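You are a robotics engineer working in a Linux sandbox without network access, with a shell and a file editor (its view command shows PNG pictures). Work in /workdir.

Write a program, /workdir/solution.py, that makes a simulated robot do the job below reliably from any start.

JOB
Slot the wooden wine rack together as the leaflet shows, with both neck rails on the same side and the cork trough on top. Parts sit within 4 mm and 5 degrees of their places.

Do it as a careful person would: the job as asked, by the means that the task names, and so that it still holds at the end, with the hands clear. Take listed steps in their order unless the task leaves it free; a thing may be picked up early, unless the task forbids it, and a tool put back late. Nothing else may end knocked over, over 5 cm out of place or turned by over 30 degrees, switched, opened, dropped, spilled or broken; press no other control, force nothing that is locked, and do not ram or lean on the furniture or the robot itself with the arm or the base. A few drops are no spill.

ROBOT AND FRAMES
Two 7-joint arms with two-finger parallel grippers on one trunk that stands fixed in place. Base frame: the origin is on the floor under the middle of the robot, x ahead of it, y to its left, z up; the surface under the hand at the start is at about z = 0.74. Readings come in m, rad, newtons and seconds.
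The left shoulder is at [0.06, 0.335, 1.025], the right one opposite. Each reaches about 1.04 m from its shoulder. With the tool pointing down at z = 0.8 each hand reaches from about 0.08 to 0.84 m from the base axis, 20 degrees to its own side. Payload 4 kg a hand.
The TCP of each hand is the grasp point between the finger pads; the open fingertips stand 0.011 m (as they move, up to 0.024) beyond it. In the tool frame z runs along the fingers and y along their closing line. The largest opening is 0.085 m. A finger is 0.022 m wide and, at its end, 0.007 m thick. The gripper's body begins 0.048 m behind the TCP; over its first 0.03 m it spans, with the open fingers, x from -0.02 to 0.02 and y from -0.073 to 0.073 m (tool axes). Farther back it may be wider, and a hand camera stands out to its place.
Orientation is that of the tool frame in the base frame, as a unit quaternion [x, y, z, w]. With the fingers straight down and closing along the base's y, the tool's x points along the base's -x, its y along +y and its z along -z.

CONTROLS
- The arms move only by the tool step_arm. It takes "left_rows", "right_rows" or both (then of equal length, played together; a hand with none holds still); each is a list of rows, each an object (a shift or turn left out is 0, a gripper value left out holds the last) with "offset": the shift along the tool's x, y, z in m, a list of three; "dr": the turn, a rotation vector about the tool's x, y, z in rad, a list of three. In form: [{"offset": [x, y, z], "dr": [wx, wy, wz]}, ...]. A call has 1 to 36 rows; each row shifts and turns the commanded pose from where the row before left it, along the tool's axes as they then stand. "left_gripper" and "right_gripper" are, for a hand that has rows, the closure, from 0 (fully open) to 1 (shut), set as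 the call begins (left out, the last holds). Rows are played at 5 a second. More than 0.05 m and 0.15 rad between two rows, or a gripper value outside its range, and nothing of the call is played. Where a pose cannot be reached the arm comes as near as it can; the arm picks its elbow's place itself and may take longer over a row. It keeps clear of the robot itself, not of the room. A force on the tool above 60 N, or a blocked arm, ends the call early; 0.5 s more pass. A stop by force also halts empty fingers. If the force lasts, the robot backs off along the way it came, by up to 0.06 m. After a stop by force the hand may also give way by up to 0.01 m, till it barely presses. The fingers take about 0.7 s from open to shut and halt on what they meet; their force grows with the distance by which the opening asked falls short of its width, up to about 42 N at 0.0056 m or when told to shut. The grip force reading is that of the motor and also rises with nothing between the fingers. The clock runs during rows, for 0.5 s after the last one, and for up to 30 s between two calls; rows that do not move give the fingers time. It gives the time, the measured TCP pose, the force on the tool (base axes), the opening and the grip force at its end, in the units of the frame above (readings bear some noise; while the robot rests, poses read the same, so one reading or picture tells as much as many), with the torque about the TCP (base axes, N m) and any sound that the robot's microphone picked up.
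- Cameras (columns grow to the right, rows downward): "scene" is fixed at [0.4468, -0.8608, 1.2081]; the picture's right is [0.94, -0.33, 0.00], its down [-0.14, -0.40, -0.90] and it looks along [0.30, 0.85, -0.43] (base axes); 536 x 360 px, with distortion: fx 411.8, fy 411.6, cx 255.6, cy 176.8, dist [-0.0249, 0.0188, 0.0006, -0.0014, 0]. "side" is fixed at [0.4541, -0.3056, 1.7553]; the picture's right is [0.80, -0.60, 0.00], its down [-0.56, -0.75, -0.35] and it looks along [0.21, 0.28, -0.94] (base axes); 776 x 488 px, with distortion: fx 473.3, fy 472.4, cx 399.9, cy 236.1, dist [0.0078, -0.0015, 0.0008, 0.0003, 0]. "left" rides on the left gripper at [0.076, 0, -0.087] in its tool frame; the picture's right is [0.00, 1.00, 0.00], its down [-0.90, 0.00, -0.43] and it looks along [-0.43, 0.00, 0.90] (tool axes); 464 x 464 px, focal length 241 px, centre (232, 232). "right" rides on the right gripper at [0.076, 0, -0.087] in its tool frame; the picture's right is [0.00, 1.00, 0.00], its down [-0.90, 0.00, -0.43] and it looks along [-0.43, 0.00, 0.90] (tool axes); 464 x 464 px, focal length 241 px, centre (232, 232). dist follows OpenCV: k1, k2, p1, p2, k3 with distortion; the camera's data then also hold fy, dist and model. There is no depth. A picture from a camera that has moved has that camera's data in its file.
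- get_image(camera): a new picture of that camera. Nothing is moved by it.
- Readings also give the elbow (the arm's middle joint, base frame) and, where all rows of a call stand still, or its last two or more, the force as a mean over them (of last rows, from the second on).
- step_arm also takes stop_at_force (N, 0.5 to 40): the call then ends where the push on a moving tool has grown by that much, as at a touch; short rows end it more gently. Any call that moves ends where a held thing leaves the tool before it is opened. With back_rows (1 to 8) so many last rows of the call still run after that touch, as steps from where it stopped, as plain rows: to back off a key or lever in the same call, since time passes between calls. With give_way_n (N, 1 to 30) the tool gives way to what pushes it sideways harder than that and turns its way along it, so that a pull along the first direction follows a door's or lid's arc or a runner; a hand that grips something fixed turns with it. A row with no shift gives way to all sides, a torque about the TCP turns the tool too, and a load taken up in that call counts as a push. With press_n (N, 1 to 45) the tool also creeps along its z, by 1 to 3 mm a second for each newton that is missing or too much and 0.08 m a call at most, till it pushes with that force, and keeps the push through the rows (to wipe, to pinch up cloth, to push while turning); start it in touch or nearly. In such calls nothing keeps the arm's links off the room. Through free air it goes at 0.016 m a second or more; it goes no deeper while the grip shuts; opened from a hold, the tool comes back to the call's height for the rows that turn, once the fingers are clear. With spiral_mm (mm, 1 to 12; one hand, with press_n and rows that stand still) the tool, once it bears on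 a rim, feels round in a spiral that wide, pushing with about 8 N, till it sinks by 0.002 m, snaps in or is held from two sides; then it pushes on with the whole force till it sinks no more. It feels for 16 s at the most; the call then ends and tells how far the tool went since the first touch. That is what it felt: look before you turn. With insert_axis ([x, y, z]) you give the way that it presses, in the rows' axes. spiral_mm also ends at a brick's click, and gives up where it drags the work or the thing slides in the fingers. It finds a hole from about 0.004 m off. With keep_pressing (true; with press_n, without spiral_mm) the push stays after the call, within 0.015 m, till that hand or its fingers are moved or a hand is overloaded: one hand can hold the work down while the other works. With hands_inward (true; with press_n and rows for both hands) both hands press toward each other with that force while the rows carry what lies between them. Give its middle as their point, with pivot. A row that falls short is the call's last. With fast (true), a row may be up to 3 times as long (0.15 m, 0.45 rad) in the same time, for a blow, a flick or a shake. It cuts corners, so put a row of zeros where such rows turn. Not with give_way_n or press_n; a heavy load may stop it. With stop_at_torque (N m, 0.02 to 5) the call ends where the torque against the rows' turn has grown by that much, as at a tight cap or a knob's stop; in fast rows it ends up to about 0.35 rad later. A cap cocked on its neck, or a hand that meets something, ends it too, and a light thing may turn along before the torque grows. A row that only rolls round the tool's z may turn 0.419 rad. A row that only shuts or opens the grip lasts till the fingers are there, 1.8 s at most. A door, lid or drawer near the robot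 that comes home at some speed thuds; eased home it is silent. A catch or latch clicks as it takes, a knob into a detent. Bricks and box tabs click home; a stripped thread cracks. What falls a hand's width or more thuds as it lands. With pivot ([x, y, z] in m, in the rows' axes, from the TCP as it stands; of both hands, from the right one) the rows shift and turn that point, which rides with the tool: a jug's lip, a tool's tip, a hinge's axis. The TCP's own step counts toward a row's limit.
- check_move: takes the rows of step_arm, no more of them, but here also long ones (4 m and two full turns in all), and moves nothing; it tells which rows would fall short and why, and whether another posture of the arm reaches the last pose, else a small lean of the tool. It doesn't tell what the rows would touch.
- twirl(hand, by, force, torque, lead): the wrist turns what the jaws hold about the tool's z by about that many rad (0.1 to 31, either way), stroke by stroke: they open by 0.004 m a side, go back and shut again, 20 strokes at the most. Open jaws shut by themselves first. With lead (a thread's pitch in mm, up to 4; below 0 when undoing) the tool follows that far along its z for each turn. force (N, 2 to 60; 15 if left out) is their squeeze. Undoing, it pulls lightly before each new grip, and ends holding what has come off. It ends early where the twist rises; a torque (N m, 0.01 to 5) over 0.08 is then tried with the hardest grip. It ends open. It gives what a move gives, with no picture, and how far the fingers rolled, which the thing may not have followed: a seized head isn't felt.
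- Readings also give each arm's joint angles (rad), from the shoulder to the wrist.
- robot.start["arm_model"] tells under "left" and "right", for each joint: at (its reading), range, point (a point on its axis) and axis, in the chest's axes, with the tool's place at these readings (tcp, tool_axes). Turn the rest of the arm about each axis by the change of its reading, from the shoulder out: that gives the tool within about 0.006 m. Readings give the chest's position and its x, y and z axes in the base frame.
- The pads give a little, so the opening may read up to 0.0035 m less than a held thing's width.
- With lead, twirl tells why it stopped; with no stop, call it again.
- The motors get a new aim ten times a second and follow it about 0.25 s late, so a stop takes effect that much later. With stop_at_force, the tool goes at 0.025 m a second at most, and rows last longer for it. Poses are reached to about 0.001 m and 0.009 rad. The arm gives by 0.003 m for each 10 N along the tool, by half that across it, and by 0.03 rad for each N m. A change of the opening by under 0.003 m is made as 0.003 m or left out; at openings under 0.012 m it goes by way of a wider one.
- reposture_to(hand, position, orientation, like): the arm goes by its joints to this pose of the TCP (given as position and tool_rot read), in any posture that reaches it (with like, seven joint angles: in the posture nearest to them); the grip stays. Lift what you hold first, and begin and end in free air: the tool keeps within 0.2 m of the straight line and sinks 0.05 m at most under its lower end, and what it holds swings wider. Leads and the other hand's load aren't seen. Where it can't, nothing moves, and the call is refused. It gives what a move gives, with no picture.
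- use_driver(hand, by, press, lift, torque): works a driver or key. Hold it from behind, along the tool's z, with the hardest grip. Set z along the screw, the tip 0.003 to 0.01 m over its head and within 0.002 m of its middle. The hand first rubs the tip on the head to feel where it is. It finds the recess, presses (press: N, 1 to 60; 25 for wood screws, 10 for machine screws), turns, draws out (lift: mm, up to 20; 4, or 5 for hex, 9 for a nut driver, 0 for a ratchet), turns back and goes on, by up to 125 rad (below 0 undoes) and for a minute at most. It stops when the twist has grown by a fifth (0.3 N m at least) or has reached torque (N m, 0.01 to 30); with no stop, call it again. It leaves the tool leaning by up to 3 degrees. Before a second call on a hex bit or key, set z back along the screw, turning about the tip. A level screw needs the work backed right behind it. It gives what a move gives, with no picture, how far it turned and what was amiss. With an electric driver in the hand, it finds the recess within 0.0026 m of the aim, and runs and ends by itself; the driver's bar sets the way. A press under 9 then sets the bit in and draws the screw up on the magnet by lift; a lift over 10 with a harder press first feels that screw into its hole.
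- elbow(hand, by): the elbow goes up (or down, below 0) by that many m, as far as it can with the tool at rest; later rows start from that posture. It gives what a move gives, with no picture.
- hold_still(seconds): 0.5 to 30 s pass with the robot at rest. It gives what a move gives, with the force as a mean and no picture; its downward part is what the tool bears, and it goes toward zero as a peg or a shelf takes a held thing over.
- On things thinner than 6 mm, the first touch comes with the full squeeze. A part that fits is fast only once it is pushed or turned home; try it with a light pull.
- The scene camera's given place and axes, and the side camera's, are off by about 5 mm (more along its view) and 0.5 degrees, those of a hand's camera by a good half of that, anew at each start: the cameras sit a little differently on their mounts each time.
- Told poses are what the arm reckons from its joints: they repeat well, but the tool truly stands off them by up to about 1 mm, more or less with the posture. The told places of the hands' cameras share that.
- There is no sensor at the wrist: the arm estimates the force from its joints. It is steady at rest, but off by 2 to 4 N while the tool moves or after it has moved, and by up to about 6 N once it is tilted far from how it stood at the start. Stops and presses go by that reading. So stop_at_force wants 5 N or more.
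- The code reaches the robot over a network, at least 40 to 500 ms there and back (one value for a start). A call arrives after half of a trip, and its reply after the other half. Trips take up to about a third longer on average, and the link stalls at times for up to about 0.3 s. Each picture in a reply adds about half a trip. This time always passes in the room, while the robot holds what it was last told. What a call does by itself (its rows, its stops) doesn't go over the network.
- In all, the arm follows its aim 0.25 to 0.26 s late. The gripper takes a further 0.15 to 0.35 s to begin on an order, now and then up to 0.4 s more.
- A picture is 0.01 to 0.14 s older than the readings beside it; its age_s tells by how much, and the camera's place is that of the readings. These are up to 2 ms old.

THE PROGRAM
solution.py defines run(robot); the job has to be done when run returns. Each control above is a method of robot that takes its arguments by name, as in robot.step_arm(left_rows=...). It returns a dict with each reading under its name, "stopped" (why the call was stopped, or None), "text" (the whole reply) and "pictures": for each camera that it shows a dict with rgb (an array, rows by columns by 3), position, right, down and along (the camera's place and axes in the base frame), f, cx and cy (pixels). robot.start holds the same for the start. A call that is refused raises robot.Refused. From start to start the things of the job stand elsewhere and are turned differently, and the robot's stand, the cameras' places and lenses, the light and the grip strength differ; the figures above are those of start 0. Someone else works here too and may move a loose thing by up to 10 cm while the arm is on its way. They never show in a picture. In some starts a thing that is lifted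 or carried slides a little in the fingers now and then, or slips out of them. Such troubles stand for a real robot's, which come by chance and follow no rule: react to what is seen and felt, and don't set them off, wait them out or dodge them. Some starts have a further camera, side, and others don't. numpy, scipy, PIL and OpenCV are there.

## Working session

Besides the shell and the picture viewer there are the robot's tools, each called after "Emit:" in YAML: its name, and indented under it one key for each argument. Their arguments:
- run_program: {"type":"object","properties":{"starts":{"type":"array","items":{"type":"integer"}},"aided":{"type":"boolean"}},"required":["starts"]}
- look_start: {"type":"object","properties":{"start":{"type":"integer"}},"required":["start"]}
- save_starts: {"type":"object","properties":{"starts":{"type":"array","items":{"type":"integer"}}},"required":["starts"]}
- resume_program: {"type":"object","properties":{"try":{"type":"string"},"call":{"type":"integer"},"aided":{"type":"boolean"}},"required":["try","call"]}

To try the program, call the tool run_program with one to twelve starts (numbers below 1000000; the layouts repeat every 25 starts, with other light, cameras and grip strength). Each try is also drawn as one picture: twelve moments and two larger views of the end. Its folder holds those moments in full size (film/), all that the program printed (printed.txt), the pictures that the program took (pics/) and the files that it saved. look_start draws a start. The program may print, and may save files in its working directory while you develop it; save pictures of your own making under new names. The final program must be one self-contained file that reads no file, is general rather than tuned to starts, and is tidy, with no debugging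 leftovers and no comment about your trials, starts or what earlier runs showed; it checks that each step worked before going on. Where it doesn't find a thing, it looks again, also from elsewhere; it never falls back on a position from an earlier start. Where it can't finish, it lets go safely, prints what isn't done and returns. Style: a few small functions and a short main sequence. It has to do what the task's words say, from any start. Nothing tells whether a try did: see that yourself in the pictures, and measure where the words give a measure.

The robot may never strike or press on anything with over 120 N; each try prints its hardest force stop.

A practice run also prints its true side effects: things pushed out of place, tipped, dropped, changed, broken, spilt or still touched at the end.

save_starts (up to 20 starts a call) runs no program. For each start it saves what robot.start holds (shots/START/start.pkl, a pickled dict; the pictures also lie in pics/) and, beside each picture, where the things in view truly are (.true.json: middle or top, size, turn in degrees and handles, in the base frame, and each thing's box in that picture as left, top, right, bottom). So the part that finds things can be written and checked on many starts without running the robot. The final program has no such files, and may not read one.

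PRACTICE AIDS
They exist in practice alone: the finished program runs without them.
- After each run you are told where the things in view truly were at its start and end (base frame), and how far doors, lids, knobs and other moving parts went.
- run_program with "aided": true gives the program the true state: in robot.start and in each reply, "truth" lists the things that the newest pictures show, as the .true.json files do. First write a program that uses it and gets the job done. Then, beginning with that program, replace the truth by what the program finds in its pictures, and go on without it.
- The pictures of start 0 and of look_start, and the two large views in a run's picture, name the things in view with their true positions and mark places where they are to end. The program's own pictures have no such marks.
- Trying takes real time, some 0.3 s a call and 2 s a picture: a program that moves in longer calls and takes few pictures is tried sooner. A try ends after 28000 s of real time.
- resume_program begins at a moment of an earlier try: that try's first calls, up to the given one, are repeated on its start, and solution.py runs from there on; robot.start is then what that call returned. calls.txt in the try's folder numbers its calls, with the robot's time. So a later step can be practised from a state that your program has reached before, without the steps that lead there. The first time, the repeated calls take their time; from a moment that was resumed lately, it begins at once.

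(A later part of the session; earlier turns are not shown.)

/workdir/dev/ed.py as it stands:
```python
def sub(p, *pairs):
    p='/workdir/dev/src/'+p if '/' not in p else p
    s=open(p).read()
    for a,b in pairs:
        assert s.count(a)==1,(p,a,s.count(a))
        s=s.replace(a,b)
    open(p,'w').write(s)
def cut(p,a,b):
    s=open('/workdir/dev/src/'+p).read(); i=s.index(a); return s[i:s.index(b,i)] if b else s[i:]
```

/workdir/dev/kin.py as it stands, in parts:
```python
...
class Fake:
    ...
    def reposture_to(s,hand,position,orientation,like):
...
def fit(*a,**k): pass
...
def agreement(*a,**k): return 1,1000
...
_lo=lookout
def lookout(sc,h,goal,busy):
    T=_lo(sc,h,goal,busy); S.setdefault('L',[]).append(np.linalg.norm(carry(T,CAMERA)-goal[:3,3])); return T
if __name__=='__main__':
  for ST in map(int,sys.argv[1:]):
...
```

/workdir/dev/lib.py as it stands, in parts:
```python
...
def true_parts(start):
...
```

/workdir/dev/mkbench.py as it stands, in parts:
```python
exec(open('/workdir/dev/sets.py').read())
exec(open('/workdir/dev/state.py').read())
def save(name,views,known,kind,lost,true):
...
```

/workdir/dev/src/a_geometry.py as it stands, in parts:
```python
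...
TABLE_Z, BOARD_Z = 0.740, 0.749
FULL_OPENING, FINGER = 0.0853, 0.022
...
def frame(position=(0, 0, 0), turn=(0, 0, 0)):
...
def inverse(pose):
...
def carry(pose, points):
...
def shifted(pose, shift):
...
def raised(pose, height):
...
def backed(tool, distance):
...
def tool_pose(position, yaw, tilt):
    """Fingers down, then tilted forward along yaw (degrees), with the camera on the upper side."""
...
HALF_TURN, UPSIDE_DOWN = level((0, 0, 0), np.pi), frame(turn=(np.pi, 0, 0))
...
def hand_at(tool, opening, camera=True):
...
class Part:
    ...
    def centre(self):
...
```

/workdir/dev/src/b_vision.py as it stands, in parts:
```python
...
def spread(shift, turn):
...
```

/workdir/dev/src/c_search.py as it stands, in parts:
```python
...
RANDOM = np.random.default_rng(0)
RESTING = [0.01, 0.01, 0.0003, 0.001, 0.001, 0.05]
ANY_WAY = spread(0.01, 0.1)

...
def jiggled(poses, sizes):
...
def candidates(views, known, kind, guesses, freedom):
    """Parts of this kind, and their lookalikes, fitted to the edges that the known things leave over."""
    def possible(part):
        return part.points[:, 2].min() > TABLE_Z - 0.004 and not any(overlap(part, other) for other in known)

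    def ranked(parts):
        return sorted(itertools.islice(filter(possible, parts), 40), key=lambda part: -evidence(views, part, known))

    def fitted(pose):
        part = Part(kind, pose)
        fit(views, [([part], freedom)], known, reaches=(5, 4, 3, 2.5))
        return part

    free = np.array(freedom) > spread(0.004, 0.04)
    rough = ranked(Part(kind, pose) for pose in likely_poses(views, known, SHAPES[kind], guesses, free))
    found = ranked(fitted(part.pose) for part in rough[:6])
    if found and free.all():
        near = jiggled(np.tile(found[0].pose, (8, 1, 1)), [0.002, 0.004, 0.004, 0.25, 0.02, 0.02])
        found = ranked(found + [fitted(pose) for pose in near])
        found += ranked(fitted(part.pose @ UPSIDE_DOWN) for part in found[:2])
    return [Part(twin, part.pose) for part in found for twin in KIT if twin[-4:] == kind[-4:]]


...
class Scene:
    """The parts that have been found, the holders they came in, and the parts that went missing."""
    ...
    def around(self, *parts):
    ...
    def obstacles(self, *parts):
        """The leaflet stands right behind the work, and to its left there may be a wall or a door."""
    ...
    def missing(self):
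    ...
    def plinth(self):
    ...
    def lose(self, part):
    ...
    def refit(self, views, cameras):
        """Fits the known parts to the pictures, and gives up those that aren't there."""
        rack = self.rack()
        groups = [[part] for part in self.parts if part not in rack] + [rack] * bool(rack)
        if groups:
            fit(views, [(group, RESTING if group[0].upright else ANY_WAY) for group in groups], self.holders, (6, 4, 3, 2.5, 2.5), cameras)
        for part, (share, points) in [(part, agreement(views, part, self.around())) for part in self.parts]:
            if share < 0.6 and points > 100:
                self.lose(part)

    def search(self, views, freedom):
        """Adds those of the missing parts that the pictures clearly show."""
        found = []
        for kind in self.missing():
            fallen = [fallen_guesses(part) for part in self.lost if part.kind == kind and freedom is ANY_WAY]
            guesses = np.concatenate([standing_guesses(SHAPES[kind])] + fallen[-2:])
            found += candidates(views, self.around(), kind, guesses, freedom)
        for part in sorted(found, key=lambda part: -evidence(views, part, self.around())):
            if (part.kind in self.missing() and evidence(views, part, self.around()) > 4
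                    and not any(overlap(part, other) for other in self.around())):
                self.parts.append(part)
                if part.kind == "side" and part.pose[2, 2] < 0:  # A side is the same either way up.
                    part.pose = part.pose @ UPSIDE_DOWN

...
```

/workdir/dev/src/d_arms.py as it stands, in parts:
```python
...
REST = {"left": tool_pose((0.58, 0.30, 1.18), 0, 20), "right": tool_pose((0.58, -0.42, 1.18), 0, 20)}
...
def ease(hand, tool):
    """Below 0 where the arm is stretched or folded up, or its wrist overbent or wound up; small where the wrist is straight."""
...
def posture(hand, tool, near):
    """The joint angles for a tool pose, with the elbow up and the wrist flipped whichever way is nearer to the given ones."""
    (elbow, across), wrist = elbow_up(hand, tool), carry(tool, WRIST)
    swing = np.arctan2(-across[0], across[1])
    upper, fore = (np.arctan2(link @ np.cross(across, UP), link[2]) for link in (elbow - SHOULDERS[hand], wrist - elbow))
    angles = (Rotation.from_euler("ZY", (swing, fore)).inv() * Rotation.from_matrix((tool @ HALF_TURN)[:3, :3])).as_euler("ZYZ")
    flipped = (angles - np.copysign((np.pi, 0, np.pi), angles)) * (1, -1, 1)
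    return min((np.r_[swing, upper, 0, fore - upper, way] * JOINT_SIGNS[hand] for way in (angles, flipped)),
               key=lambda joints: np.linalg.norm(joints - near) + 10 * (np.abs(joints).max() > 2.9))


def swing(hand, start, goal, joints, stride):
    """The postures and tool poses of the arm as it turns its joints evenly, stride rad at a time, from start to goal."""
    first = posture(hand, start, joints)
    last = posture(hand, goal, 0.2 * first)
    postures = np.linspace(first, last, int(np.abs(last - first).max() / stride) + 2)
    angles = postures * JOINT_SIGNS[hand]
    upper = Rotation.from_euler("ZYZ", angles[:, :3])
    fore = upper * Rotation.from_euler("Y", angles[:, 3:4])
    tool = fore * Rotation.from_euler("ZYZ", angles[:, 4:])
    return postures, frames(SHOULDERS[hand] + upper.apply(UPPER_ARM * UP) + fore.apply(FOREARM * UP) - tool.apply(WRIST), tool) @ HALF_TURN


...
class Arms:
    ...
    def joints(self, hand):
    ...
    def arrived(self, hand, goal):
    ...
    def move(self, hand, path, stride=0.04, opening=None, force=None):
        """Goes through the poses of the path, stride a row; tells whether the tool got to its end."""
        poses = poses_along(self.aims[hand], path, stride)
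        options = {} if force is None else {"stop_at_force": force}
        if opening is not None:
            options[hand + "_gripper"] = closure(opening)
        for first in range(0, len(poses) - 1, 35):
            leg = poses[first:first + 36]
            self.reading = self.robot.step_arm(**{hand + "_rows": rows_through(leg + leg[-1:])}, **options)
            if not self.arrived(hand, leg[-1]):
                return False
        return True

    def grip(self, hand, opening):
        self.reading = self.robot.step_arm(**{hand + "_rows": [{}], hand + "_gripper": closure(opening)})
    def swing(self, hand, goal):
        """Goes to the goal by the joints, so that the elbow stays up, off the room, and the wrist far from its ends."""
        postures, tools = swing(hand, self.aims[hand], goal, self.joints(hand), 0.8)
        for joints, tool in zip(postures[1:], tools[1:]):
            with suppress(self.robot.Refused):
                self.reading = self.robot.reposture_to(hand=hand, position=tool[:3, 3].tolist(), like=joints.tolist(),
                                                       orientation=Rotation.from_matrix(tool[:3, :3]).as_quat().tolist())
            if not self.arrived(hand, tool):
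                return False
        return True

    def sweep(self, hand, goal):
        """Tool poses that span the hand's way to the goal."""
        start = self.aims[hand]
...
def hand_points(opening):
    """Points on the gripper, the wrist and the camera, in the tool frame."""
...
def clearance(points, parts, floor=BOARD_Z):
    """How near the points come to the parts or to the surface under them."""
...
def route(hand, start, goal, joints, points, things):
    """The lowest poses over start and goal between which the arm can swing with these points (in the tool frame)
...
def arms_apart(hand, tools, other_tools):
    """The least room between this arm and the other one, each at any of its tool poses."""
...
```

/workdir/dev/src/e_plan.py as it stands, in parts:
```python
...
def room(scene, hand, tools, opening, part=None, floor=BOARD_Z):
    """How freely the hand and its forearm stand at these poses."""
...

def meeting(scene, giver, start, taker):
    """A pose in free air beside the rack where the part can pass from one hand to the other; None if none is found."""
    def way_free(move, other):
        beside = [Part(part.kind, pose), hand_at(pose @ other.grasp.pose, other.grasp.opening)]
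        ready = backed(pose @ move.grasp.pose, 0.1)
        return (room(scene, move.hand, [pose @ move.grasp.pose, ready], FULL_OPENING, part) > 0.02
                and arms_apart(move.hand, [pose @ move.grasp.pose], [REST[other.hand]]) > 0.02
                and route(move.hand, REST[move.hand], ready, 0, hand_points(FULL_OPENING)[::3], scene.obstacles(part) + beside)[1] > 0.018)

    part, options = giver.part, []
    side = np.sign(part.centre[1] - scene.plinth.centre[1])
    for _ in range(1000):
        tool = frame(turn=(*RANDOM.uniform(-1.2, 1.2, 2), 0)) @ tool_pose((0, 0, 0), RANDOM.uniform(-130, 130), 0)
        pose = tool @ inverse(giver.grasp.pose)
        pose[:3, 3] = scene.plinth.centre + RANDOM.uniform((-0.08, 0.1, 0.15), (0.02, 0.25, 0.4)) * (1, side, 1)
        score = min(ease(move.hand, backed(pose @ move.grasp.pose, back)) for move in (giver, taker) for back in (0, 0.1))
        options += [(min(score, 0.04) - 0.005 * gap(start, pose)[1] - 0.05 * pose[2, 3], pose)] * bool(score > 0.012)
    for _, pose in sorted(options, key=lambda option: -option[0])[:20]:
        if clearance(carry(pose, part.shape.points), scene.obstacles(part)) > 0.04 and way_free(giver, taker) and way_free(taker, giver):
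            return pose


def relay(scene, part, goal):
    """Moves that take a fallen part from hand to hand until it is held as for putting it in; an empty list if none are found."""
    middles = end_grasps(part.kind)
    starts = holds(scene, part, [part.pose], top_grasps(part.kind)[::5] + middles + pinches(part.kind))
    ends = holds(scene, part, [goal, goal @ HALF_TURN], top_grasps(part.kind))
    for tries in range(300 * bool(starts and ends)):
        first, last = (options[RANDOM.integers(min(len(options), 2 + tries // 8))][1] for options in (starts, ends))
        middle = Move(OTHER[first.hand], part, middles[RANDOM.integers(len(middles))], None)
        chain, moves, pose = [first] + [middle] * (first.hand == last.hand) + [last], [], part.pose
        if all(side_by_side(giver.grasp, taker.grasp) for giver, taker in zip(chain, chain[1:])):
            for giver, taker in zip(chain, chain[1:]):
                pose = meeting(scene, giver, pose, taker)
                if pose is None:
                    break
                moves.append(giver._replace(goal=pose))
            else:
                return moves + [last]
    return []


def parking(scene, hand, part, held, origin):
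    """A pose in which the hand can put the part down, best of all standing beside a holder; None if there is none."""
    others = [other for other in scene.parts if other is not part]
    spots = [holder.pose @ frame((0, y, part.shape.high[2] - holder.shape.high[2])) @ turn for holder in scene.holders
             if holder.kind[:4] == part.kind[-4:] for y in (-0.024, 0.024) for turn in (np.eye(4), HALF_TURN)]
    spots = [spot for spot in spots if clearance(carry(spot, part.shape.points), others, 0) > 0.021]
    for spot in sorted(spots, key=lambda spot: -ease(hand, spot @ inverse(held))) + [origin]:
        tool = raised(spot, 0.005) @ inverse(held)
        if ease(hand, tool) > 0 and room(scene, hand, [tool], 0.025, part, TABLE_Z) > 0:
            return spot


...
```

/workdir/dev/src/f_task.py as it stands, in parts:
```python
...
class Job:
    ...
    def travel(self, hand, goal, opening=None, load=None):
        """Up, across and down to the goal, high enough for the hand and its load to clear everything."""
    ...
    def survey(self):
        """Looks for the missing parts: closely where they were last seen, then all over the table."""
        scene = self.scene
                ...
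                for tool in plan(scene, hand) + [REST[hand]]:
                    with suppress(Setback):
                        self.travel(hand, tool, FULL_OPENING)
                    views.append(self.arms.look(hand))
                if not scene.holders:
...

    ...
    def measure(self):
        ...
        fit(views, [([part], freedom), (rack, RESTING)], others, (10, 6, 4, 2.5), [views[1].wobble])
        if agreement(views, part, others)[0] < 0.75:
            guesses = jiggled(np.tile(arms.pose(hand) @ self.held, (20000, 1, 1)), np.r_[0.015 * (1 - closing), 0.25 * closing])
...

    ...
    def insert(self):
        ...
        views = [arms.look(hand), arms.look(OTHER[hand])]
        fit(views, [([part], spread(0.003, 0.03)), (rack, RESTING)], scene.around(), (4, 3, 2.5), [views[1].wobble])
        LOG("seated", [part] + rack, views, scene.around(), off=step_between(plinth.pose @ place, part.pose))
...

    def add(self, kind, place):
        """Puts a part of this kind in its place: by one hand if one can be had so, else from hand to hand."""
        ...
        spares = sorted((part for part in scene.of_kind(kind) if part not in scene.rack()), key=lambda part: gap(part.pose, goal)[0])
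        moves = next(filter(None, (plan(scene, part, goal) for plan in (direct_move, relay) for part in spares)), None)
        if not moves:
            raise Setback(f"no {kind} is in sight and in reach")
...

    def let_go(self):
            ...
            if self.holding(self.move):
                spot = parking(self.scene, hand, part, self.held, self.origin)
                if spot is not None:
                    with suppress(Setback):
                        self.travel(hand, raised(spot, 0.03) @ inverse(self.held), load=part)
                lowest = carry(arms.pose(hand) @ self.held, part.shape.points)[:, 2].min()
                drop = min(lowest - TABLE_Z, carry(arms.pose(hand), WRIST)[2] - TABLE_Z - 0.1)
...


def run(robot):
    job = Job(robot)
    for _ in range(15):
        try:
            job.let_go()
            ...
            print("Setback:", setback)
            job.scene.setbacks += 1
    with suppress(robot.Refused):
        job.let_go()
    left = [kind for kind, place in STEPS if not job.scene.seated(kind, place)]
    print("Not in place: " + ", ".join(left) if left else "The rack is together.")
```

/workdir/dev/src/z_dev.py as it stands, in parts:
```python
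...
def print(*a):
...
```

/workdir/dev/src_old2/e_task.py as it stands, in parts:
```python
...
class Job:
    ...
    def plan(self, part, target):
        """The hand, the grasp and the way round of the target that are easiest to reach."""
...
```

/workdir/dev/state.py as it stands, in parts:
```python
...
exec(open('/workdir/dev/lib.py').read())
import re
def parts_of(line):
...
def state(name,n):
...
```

```bash
cd /workdir; python3 -c "
import pickle,numpy as np; s=pickle.load(open('shots/0/start.pkl','rb')); print(np.round(s['arm_model']['left']['range'],2).tolist())"
python3 - <<'E'
exec(open('/workdir/dev/ed.py').read())
sub('d_arms.py',
("key=lambda joints: np.linalg.norm(joints - near) + 10 * (np.abs(joints).max() > 2.9))",
 "key=lambda joints: np.linalg.norm((joints - near)[4:] * (1, 2.5, 0.7)) + 20 * (np.abs(joints).max() > 2.8))"),
("last = posture(hand, goal, 0.2 * first)","last = posture(hand, goal, first * (1, 1, 1, 1, 0.3, 1, 0.3))"),
(cut('d_arms.py',"            with suppress(self.robot.Refused):","        return True\n\n    def sweep"),
'''            try:
                self.reading = self.robot.reposture_to(hand=hand, position=tool[:3, 3].tolist(), like=joints.tolist(),
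                                                       orientation=Rotation.from_matrix(tool[:3, :3]).as_quat().tolist())
            except self.robot.Refused:
                self.move(hand, [tool], 0.01, force=12)
            if not self.arrived(hand, tool):
                return False
'''))
sub('c_search.py',
(cut('c_search.py',"    if found and free.all():","    return [Part(twin"),
'''    if found:  # Edges may have been taken for their neighbours.
        near = [found[0].pose @ frame(way * shift) for shift in 0.005 * np.eye(3)[free[:3]] for way in (-1, 1)]
        near += list(jiggled(np.tile(found[0].pose, (6, 1, 1)), [0.002, 0.004, 0.004, 0.25, 0.02, 0.02])) * free.all()
        found = ranked(found + [fitted(pose) for pose in near])
        found += ranked(fitted(part.pose @ UPSIDE_DOWN) for part in found[:2] * free.all())
'''),
(cut('c_search.py',"        if groups:\n","    def search("),
'''        if groups:
            bodies = [(group, RESTING if group[0].upright else NUDGED) for group in groups]
            fit(views, bodies, self.holders, (6, 4, 3, 2.5, 2.5), cameras)
        seen = {part: agreement(views, part, self.around()) for part in self.parts}
        top = max((part.centre[2] for part in rack if seen[part][0] >= 0.6), default=0)
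        for part, (share, points) in seen.items():
            if share < 0.6 and points > 100 and not (part in rack and part.centre[2] < top - 0.01):
                self.lose(part)

'''),
('"""Fits the known parts to the pictures, and gives up those that aren\'t there."""','"""Fits the known parts to the pictures, and gives up those that aren\'t seen and bear none that is."""'),
("ANY_WAY = spread(0.01, 0.1)","ANY_WAY, NUDGED = spread(0.01, 0.1), spread(0.003, 0.03)"))
sub('f_task.py',
("agreement(views, part, others)[0] < 0.75:","agreement(views, part, others)[0] < 0.85:"),
("[([part], spread(0.003, 0.03)), (rack, RESTING)]","[([part], NUDGED), (rack, RESTING)]"),
('''        moves = next(filter(None, (plan(scene, part, goal) for plan in (direct_move, relay) for part in spares)), None)
''','''        in_the_way = [part for part in spares if clearance(part.points, [Part(kind, raised(goal, z)) for z in (0, 0.04)], 0) < 0.003]
        moves = next(filter(None, (plan(scene, part, goal) for plan in (direct_move, relay) for part in in_the_way or spares)), None)
'''),
('''                spot = parking(self.scene, hand, part, self.held, self.origin)
                if spot is not None:
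                    with suppress(Setback):
                        self.travel(hand, raised(spot, 0.03) @ inverse(self.held), load=part)
''','''                with suppress(Setback):
                    self.travel(hand, parking(self.scene, self.move, arms.aims[hand], self.held, self.origin), load=part)
'''),
('''    for _ in range(15):
''','''    for _ in range(20):
'''),
('''            job.scene.setbacks += 1
''','''            job.scene.setbacks += 1
            if job.scene.setbacks > 6:
                break
'''))
sub('e_plan.py',
(cut('e_plan.py',"def parking(","def lookout("),
'''def parking(scene, move, tool, held, origin):
    """A tool pose from which to put the held part down: standing beside a holder, else as it was found, else just near there."""
    hand, part, grasp, _ = move
    others = [other for other in scene.parts if other is not part]
    spots = [holder.pose @ frame((0, y, part.shape.high[2] - holder.shape.high[2])) @ turn for holder in scene.holders
             if holder.kind[:4] == part.kind[-4:] for y in (-0.024, 0.024) for turn in (np.eye(4), HALF_TURN)]
    spots = [spot for spot in spots if clearance(carry(spot, part.shape.points), others, 0) > 0.021]
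    for spot in sorted(spots, key=lambda spot: -ease(hand, spot @ inverse(held))) + [origin]:
        low = raised(spot, 0.005) @ inverse(held)
        if ease(hand, low) > 0 and room(scene, hand, [low], grasp.opening, part, TABLE_Z) > 0:
            return raised(low, 0.025)
    return shifted(tool, (origin - tool @ held)[:3, 3] * (1, 1, 0))


'''),
(cut('e_plan.py',"def meeting(","def relay("),
'''def meeting(scene, giver, start, taker):
    """A pose in free air beside the rack where the part can pass from one hand to the other; None if none is found."""
    def way_free(move, other):
        beside = [Part(part.kind, pose), hand_at(pose @ other.grasp.pose, other.grasp.opening)]
        ready = backed(pose @ move.grasp.pose, 0.1)
        return (room(scene, move.hand, [pose @ move.grasp.pose, ready], FULL_OPENING, part) > 0.02
                and arms_apart(move.hand, [pose @ move.grasp.pose], [REST[other.hand]]) > 0.02
                and route(move.hand, REST[move.hand], ready, 0, hand_points(FULL_OPENING)[::3], scene.obstacles(part) + beside)[1] > 0.018)

    def detour(hand, *ends):
        places = swing(hand, *ends, 0, 0.3)[1][:, :3, 3]
        return np.linalg.norm(np.diff(places, axis=0), axis=1).sum() - np.linalg.norm(places[-1] - places[0])

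    part, options = giver.part, []
    side = np.sign(part.centre[1] - scene.plinth.centre[1])
    loaded = np.vstack([hand_points(giver.grasp.width), carry(inverse(giver.grasp.pose), part.shape.points)])[::3]
    for _ in range(1000):
        tool = frame(turn=(*RANDOM.uniform(-1.2, 1.2, 2), 0)) @ tool_pose((0, 0, 0), RANDOM.uniform(-130, 130), 0)
        pose = tool @ inverse(giver.grasp.pose)
        pose[:3, 3] = scene.plinth.centre + RANDOM.uniform((-0.08, 0.1, 0.15), (0.02, 0.25, 0.4)) * (1, side, 1)
        score = min(ease(move.hand, backed(pose @ move.grasp.pose, back)) for move in (giver, taker) for back in (0, 0.1))
        if score > 0.012:
            wide = (detour(giver.hand, start @ giver.grasp.pose, pose @ giver.grasp.pose)
                    + detour(taker.hand, REST[taker.hand], pose @ taker.grasp.pose))
            options += [(min(score, 0.04) - 0.05 * wide - 0.05 * pose[2, 3], pose)] * bool(wide < 0.45)
    for _, pose in sorted(options, key=lambda option: -option[0])[:20]:
        if (clearance(carry(pose, part.shape.points), scene.obstacles(part)) > 0.04 and way_free(giver, taker) and way_free(taker, giver)
                and route(giver.hand, start @ giver.grasp.pose, pose @ giver.grasp.pose, 0, loaded, scene.obstacles(part))[1] > 0.018):
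            return pose


'''))
E
cat > dev/kinfall.py <<'E'
# ideal fake robot, starting from recorded scenes with fallen parts: kinfall.py RUN:SURVEY ...
exec(open('/workdir/dev/kin.py').read().split("if __name__")[0])
import re
exec(open('/workdir/dev/state.py').read().split('import re')[1])
def LOG(tag,*a,**kw):
    if tag=='route': S['near']=min(S['near'],kw['nearest'])
    if tag=='plan' and len(kw['moves'])>1: print('relay',[m[0][0] for m in kw['moves']],'%.0fs'%(time.time()-t),end=' ')
_put=Fake.put
def put(s,h,T,j=None): _put(s,h,T,j); S['x']=max(S.get('x',0),T[0,3])
Fake.put=put
for arg in sys.argv[1:]:
    name,n=arg.split(':'); ST=int(name.split('start')[1])%25; sc=state(name,int(n))
    def update(s,views,mounts):
        if not s.holders: s.parts,s.holders=sc.parts,sc.holders
        s.parts+=s.lost; s.lost=[]
    Scene.update=update
    if 'trough' in sc.missing(): sc.parts+=[p for p in true_parts(ST) if p.kind=='trough']
    S=dict(near=9,stretch=9,j=np.zeros(7),ey=0,rep=0); t=time.time(); f=Fake(ST); print(arg,[p.kind for p in sc.parts if not p.upright],sc.missing(),end=' '); run(f); S.pop('L',0)
    print('   calls',f.calls,' '.join('%s=%s'%(k,np.round(v,3 if np.ndim(v)==0 else 2).tolist()) for k,v in S.items()),'%.0fs'%(time.time()-t),flush=True)
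E
for r in runs/01[1-5]*; do python3 - $r <<'E'
import sys,re
r=sys.argv[1]; L=[l for l in open(r+'/log.txt') if re.match(r'#\d+ survey',l)]; seen=set()
for i,l in enumerate(L):
    odd=tuple((k,round(abs(float(b.split()[2]))/15)*15) for k,a,b in re.findall(r'(side|neck rail|belly rail) \[([^|]*)\|([^\]]*)\]',l) if max(abs(float(x)) for x in b.split()[1:])>8)
    if odd and odd not in seen and ("missing=[]" in l or "missing=['trough']" in l): seen.add(odd); print(r[5:]+':%d'%i,odd)
E
done
```

```text
[[-3.05, 3.05], [-2.2, 2.2], [-3.05, 3.05], [0.03, 2.53], [-3.05, 3.05], [-2.04, 2.04], [-3.05, 3.05]]
011_start7:1 (('belly rail', 90),)
011_start7:3 (('belly rail', 90), ('neck rail', 90))
013_start18:1 (('neck rail', 90),)
013_start18:2 (('neck rail', 90), ('side', 30), ('side', 180))
013_start18:3 (('side', 30), ('side', 180), ('neck rail', 90))
013_start18:4 (('side', 30), ('side', 180))
013_start20:1 (('neck rail', 90),)
013_start20:7 (('side', 30),)
015_start48:1 (('neck rail', 90),)
```

```bash
cd /workdir; ls; wc -l dev/src/*
```

```text
dev
pics
runs
shots
solution.py
start0
  270 dev/src/a_geometry.py
  157 dev/src/b_vision.py
  229 dev/src/c_search.py
  189 dev/src/d_arms.py
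  204 dev/src/e_plan.py
  258 dev/src/f_task.py
   54 dev/src/z_dev.py
 1361 total
```

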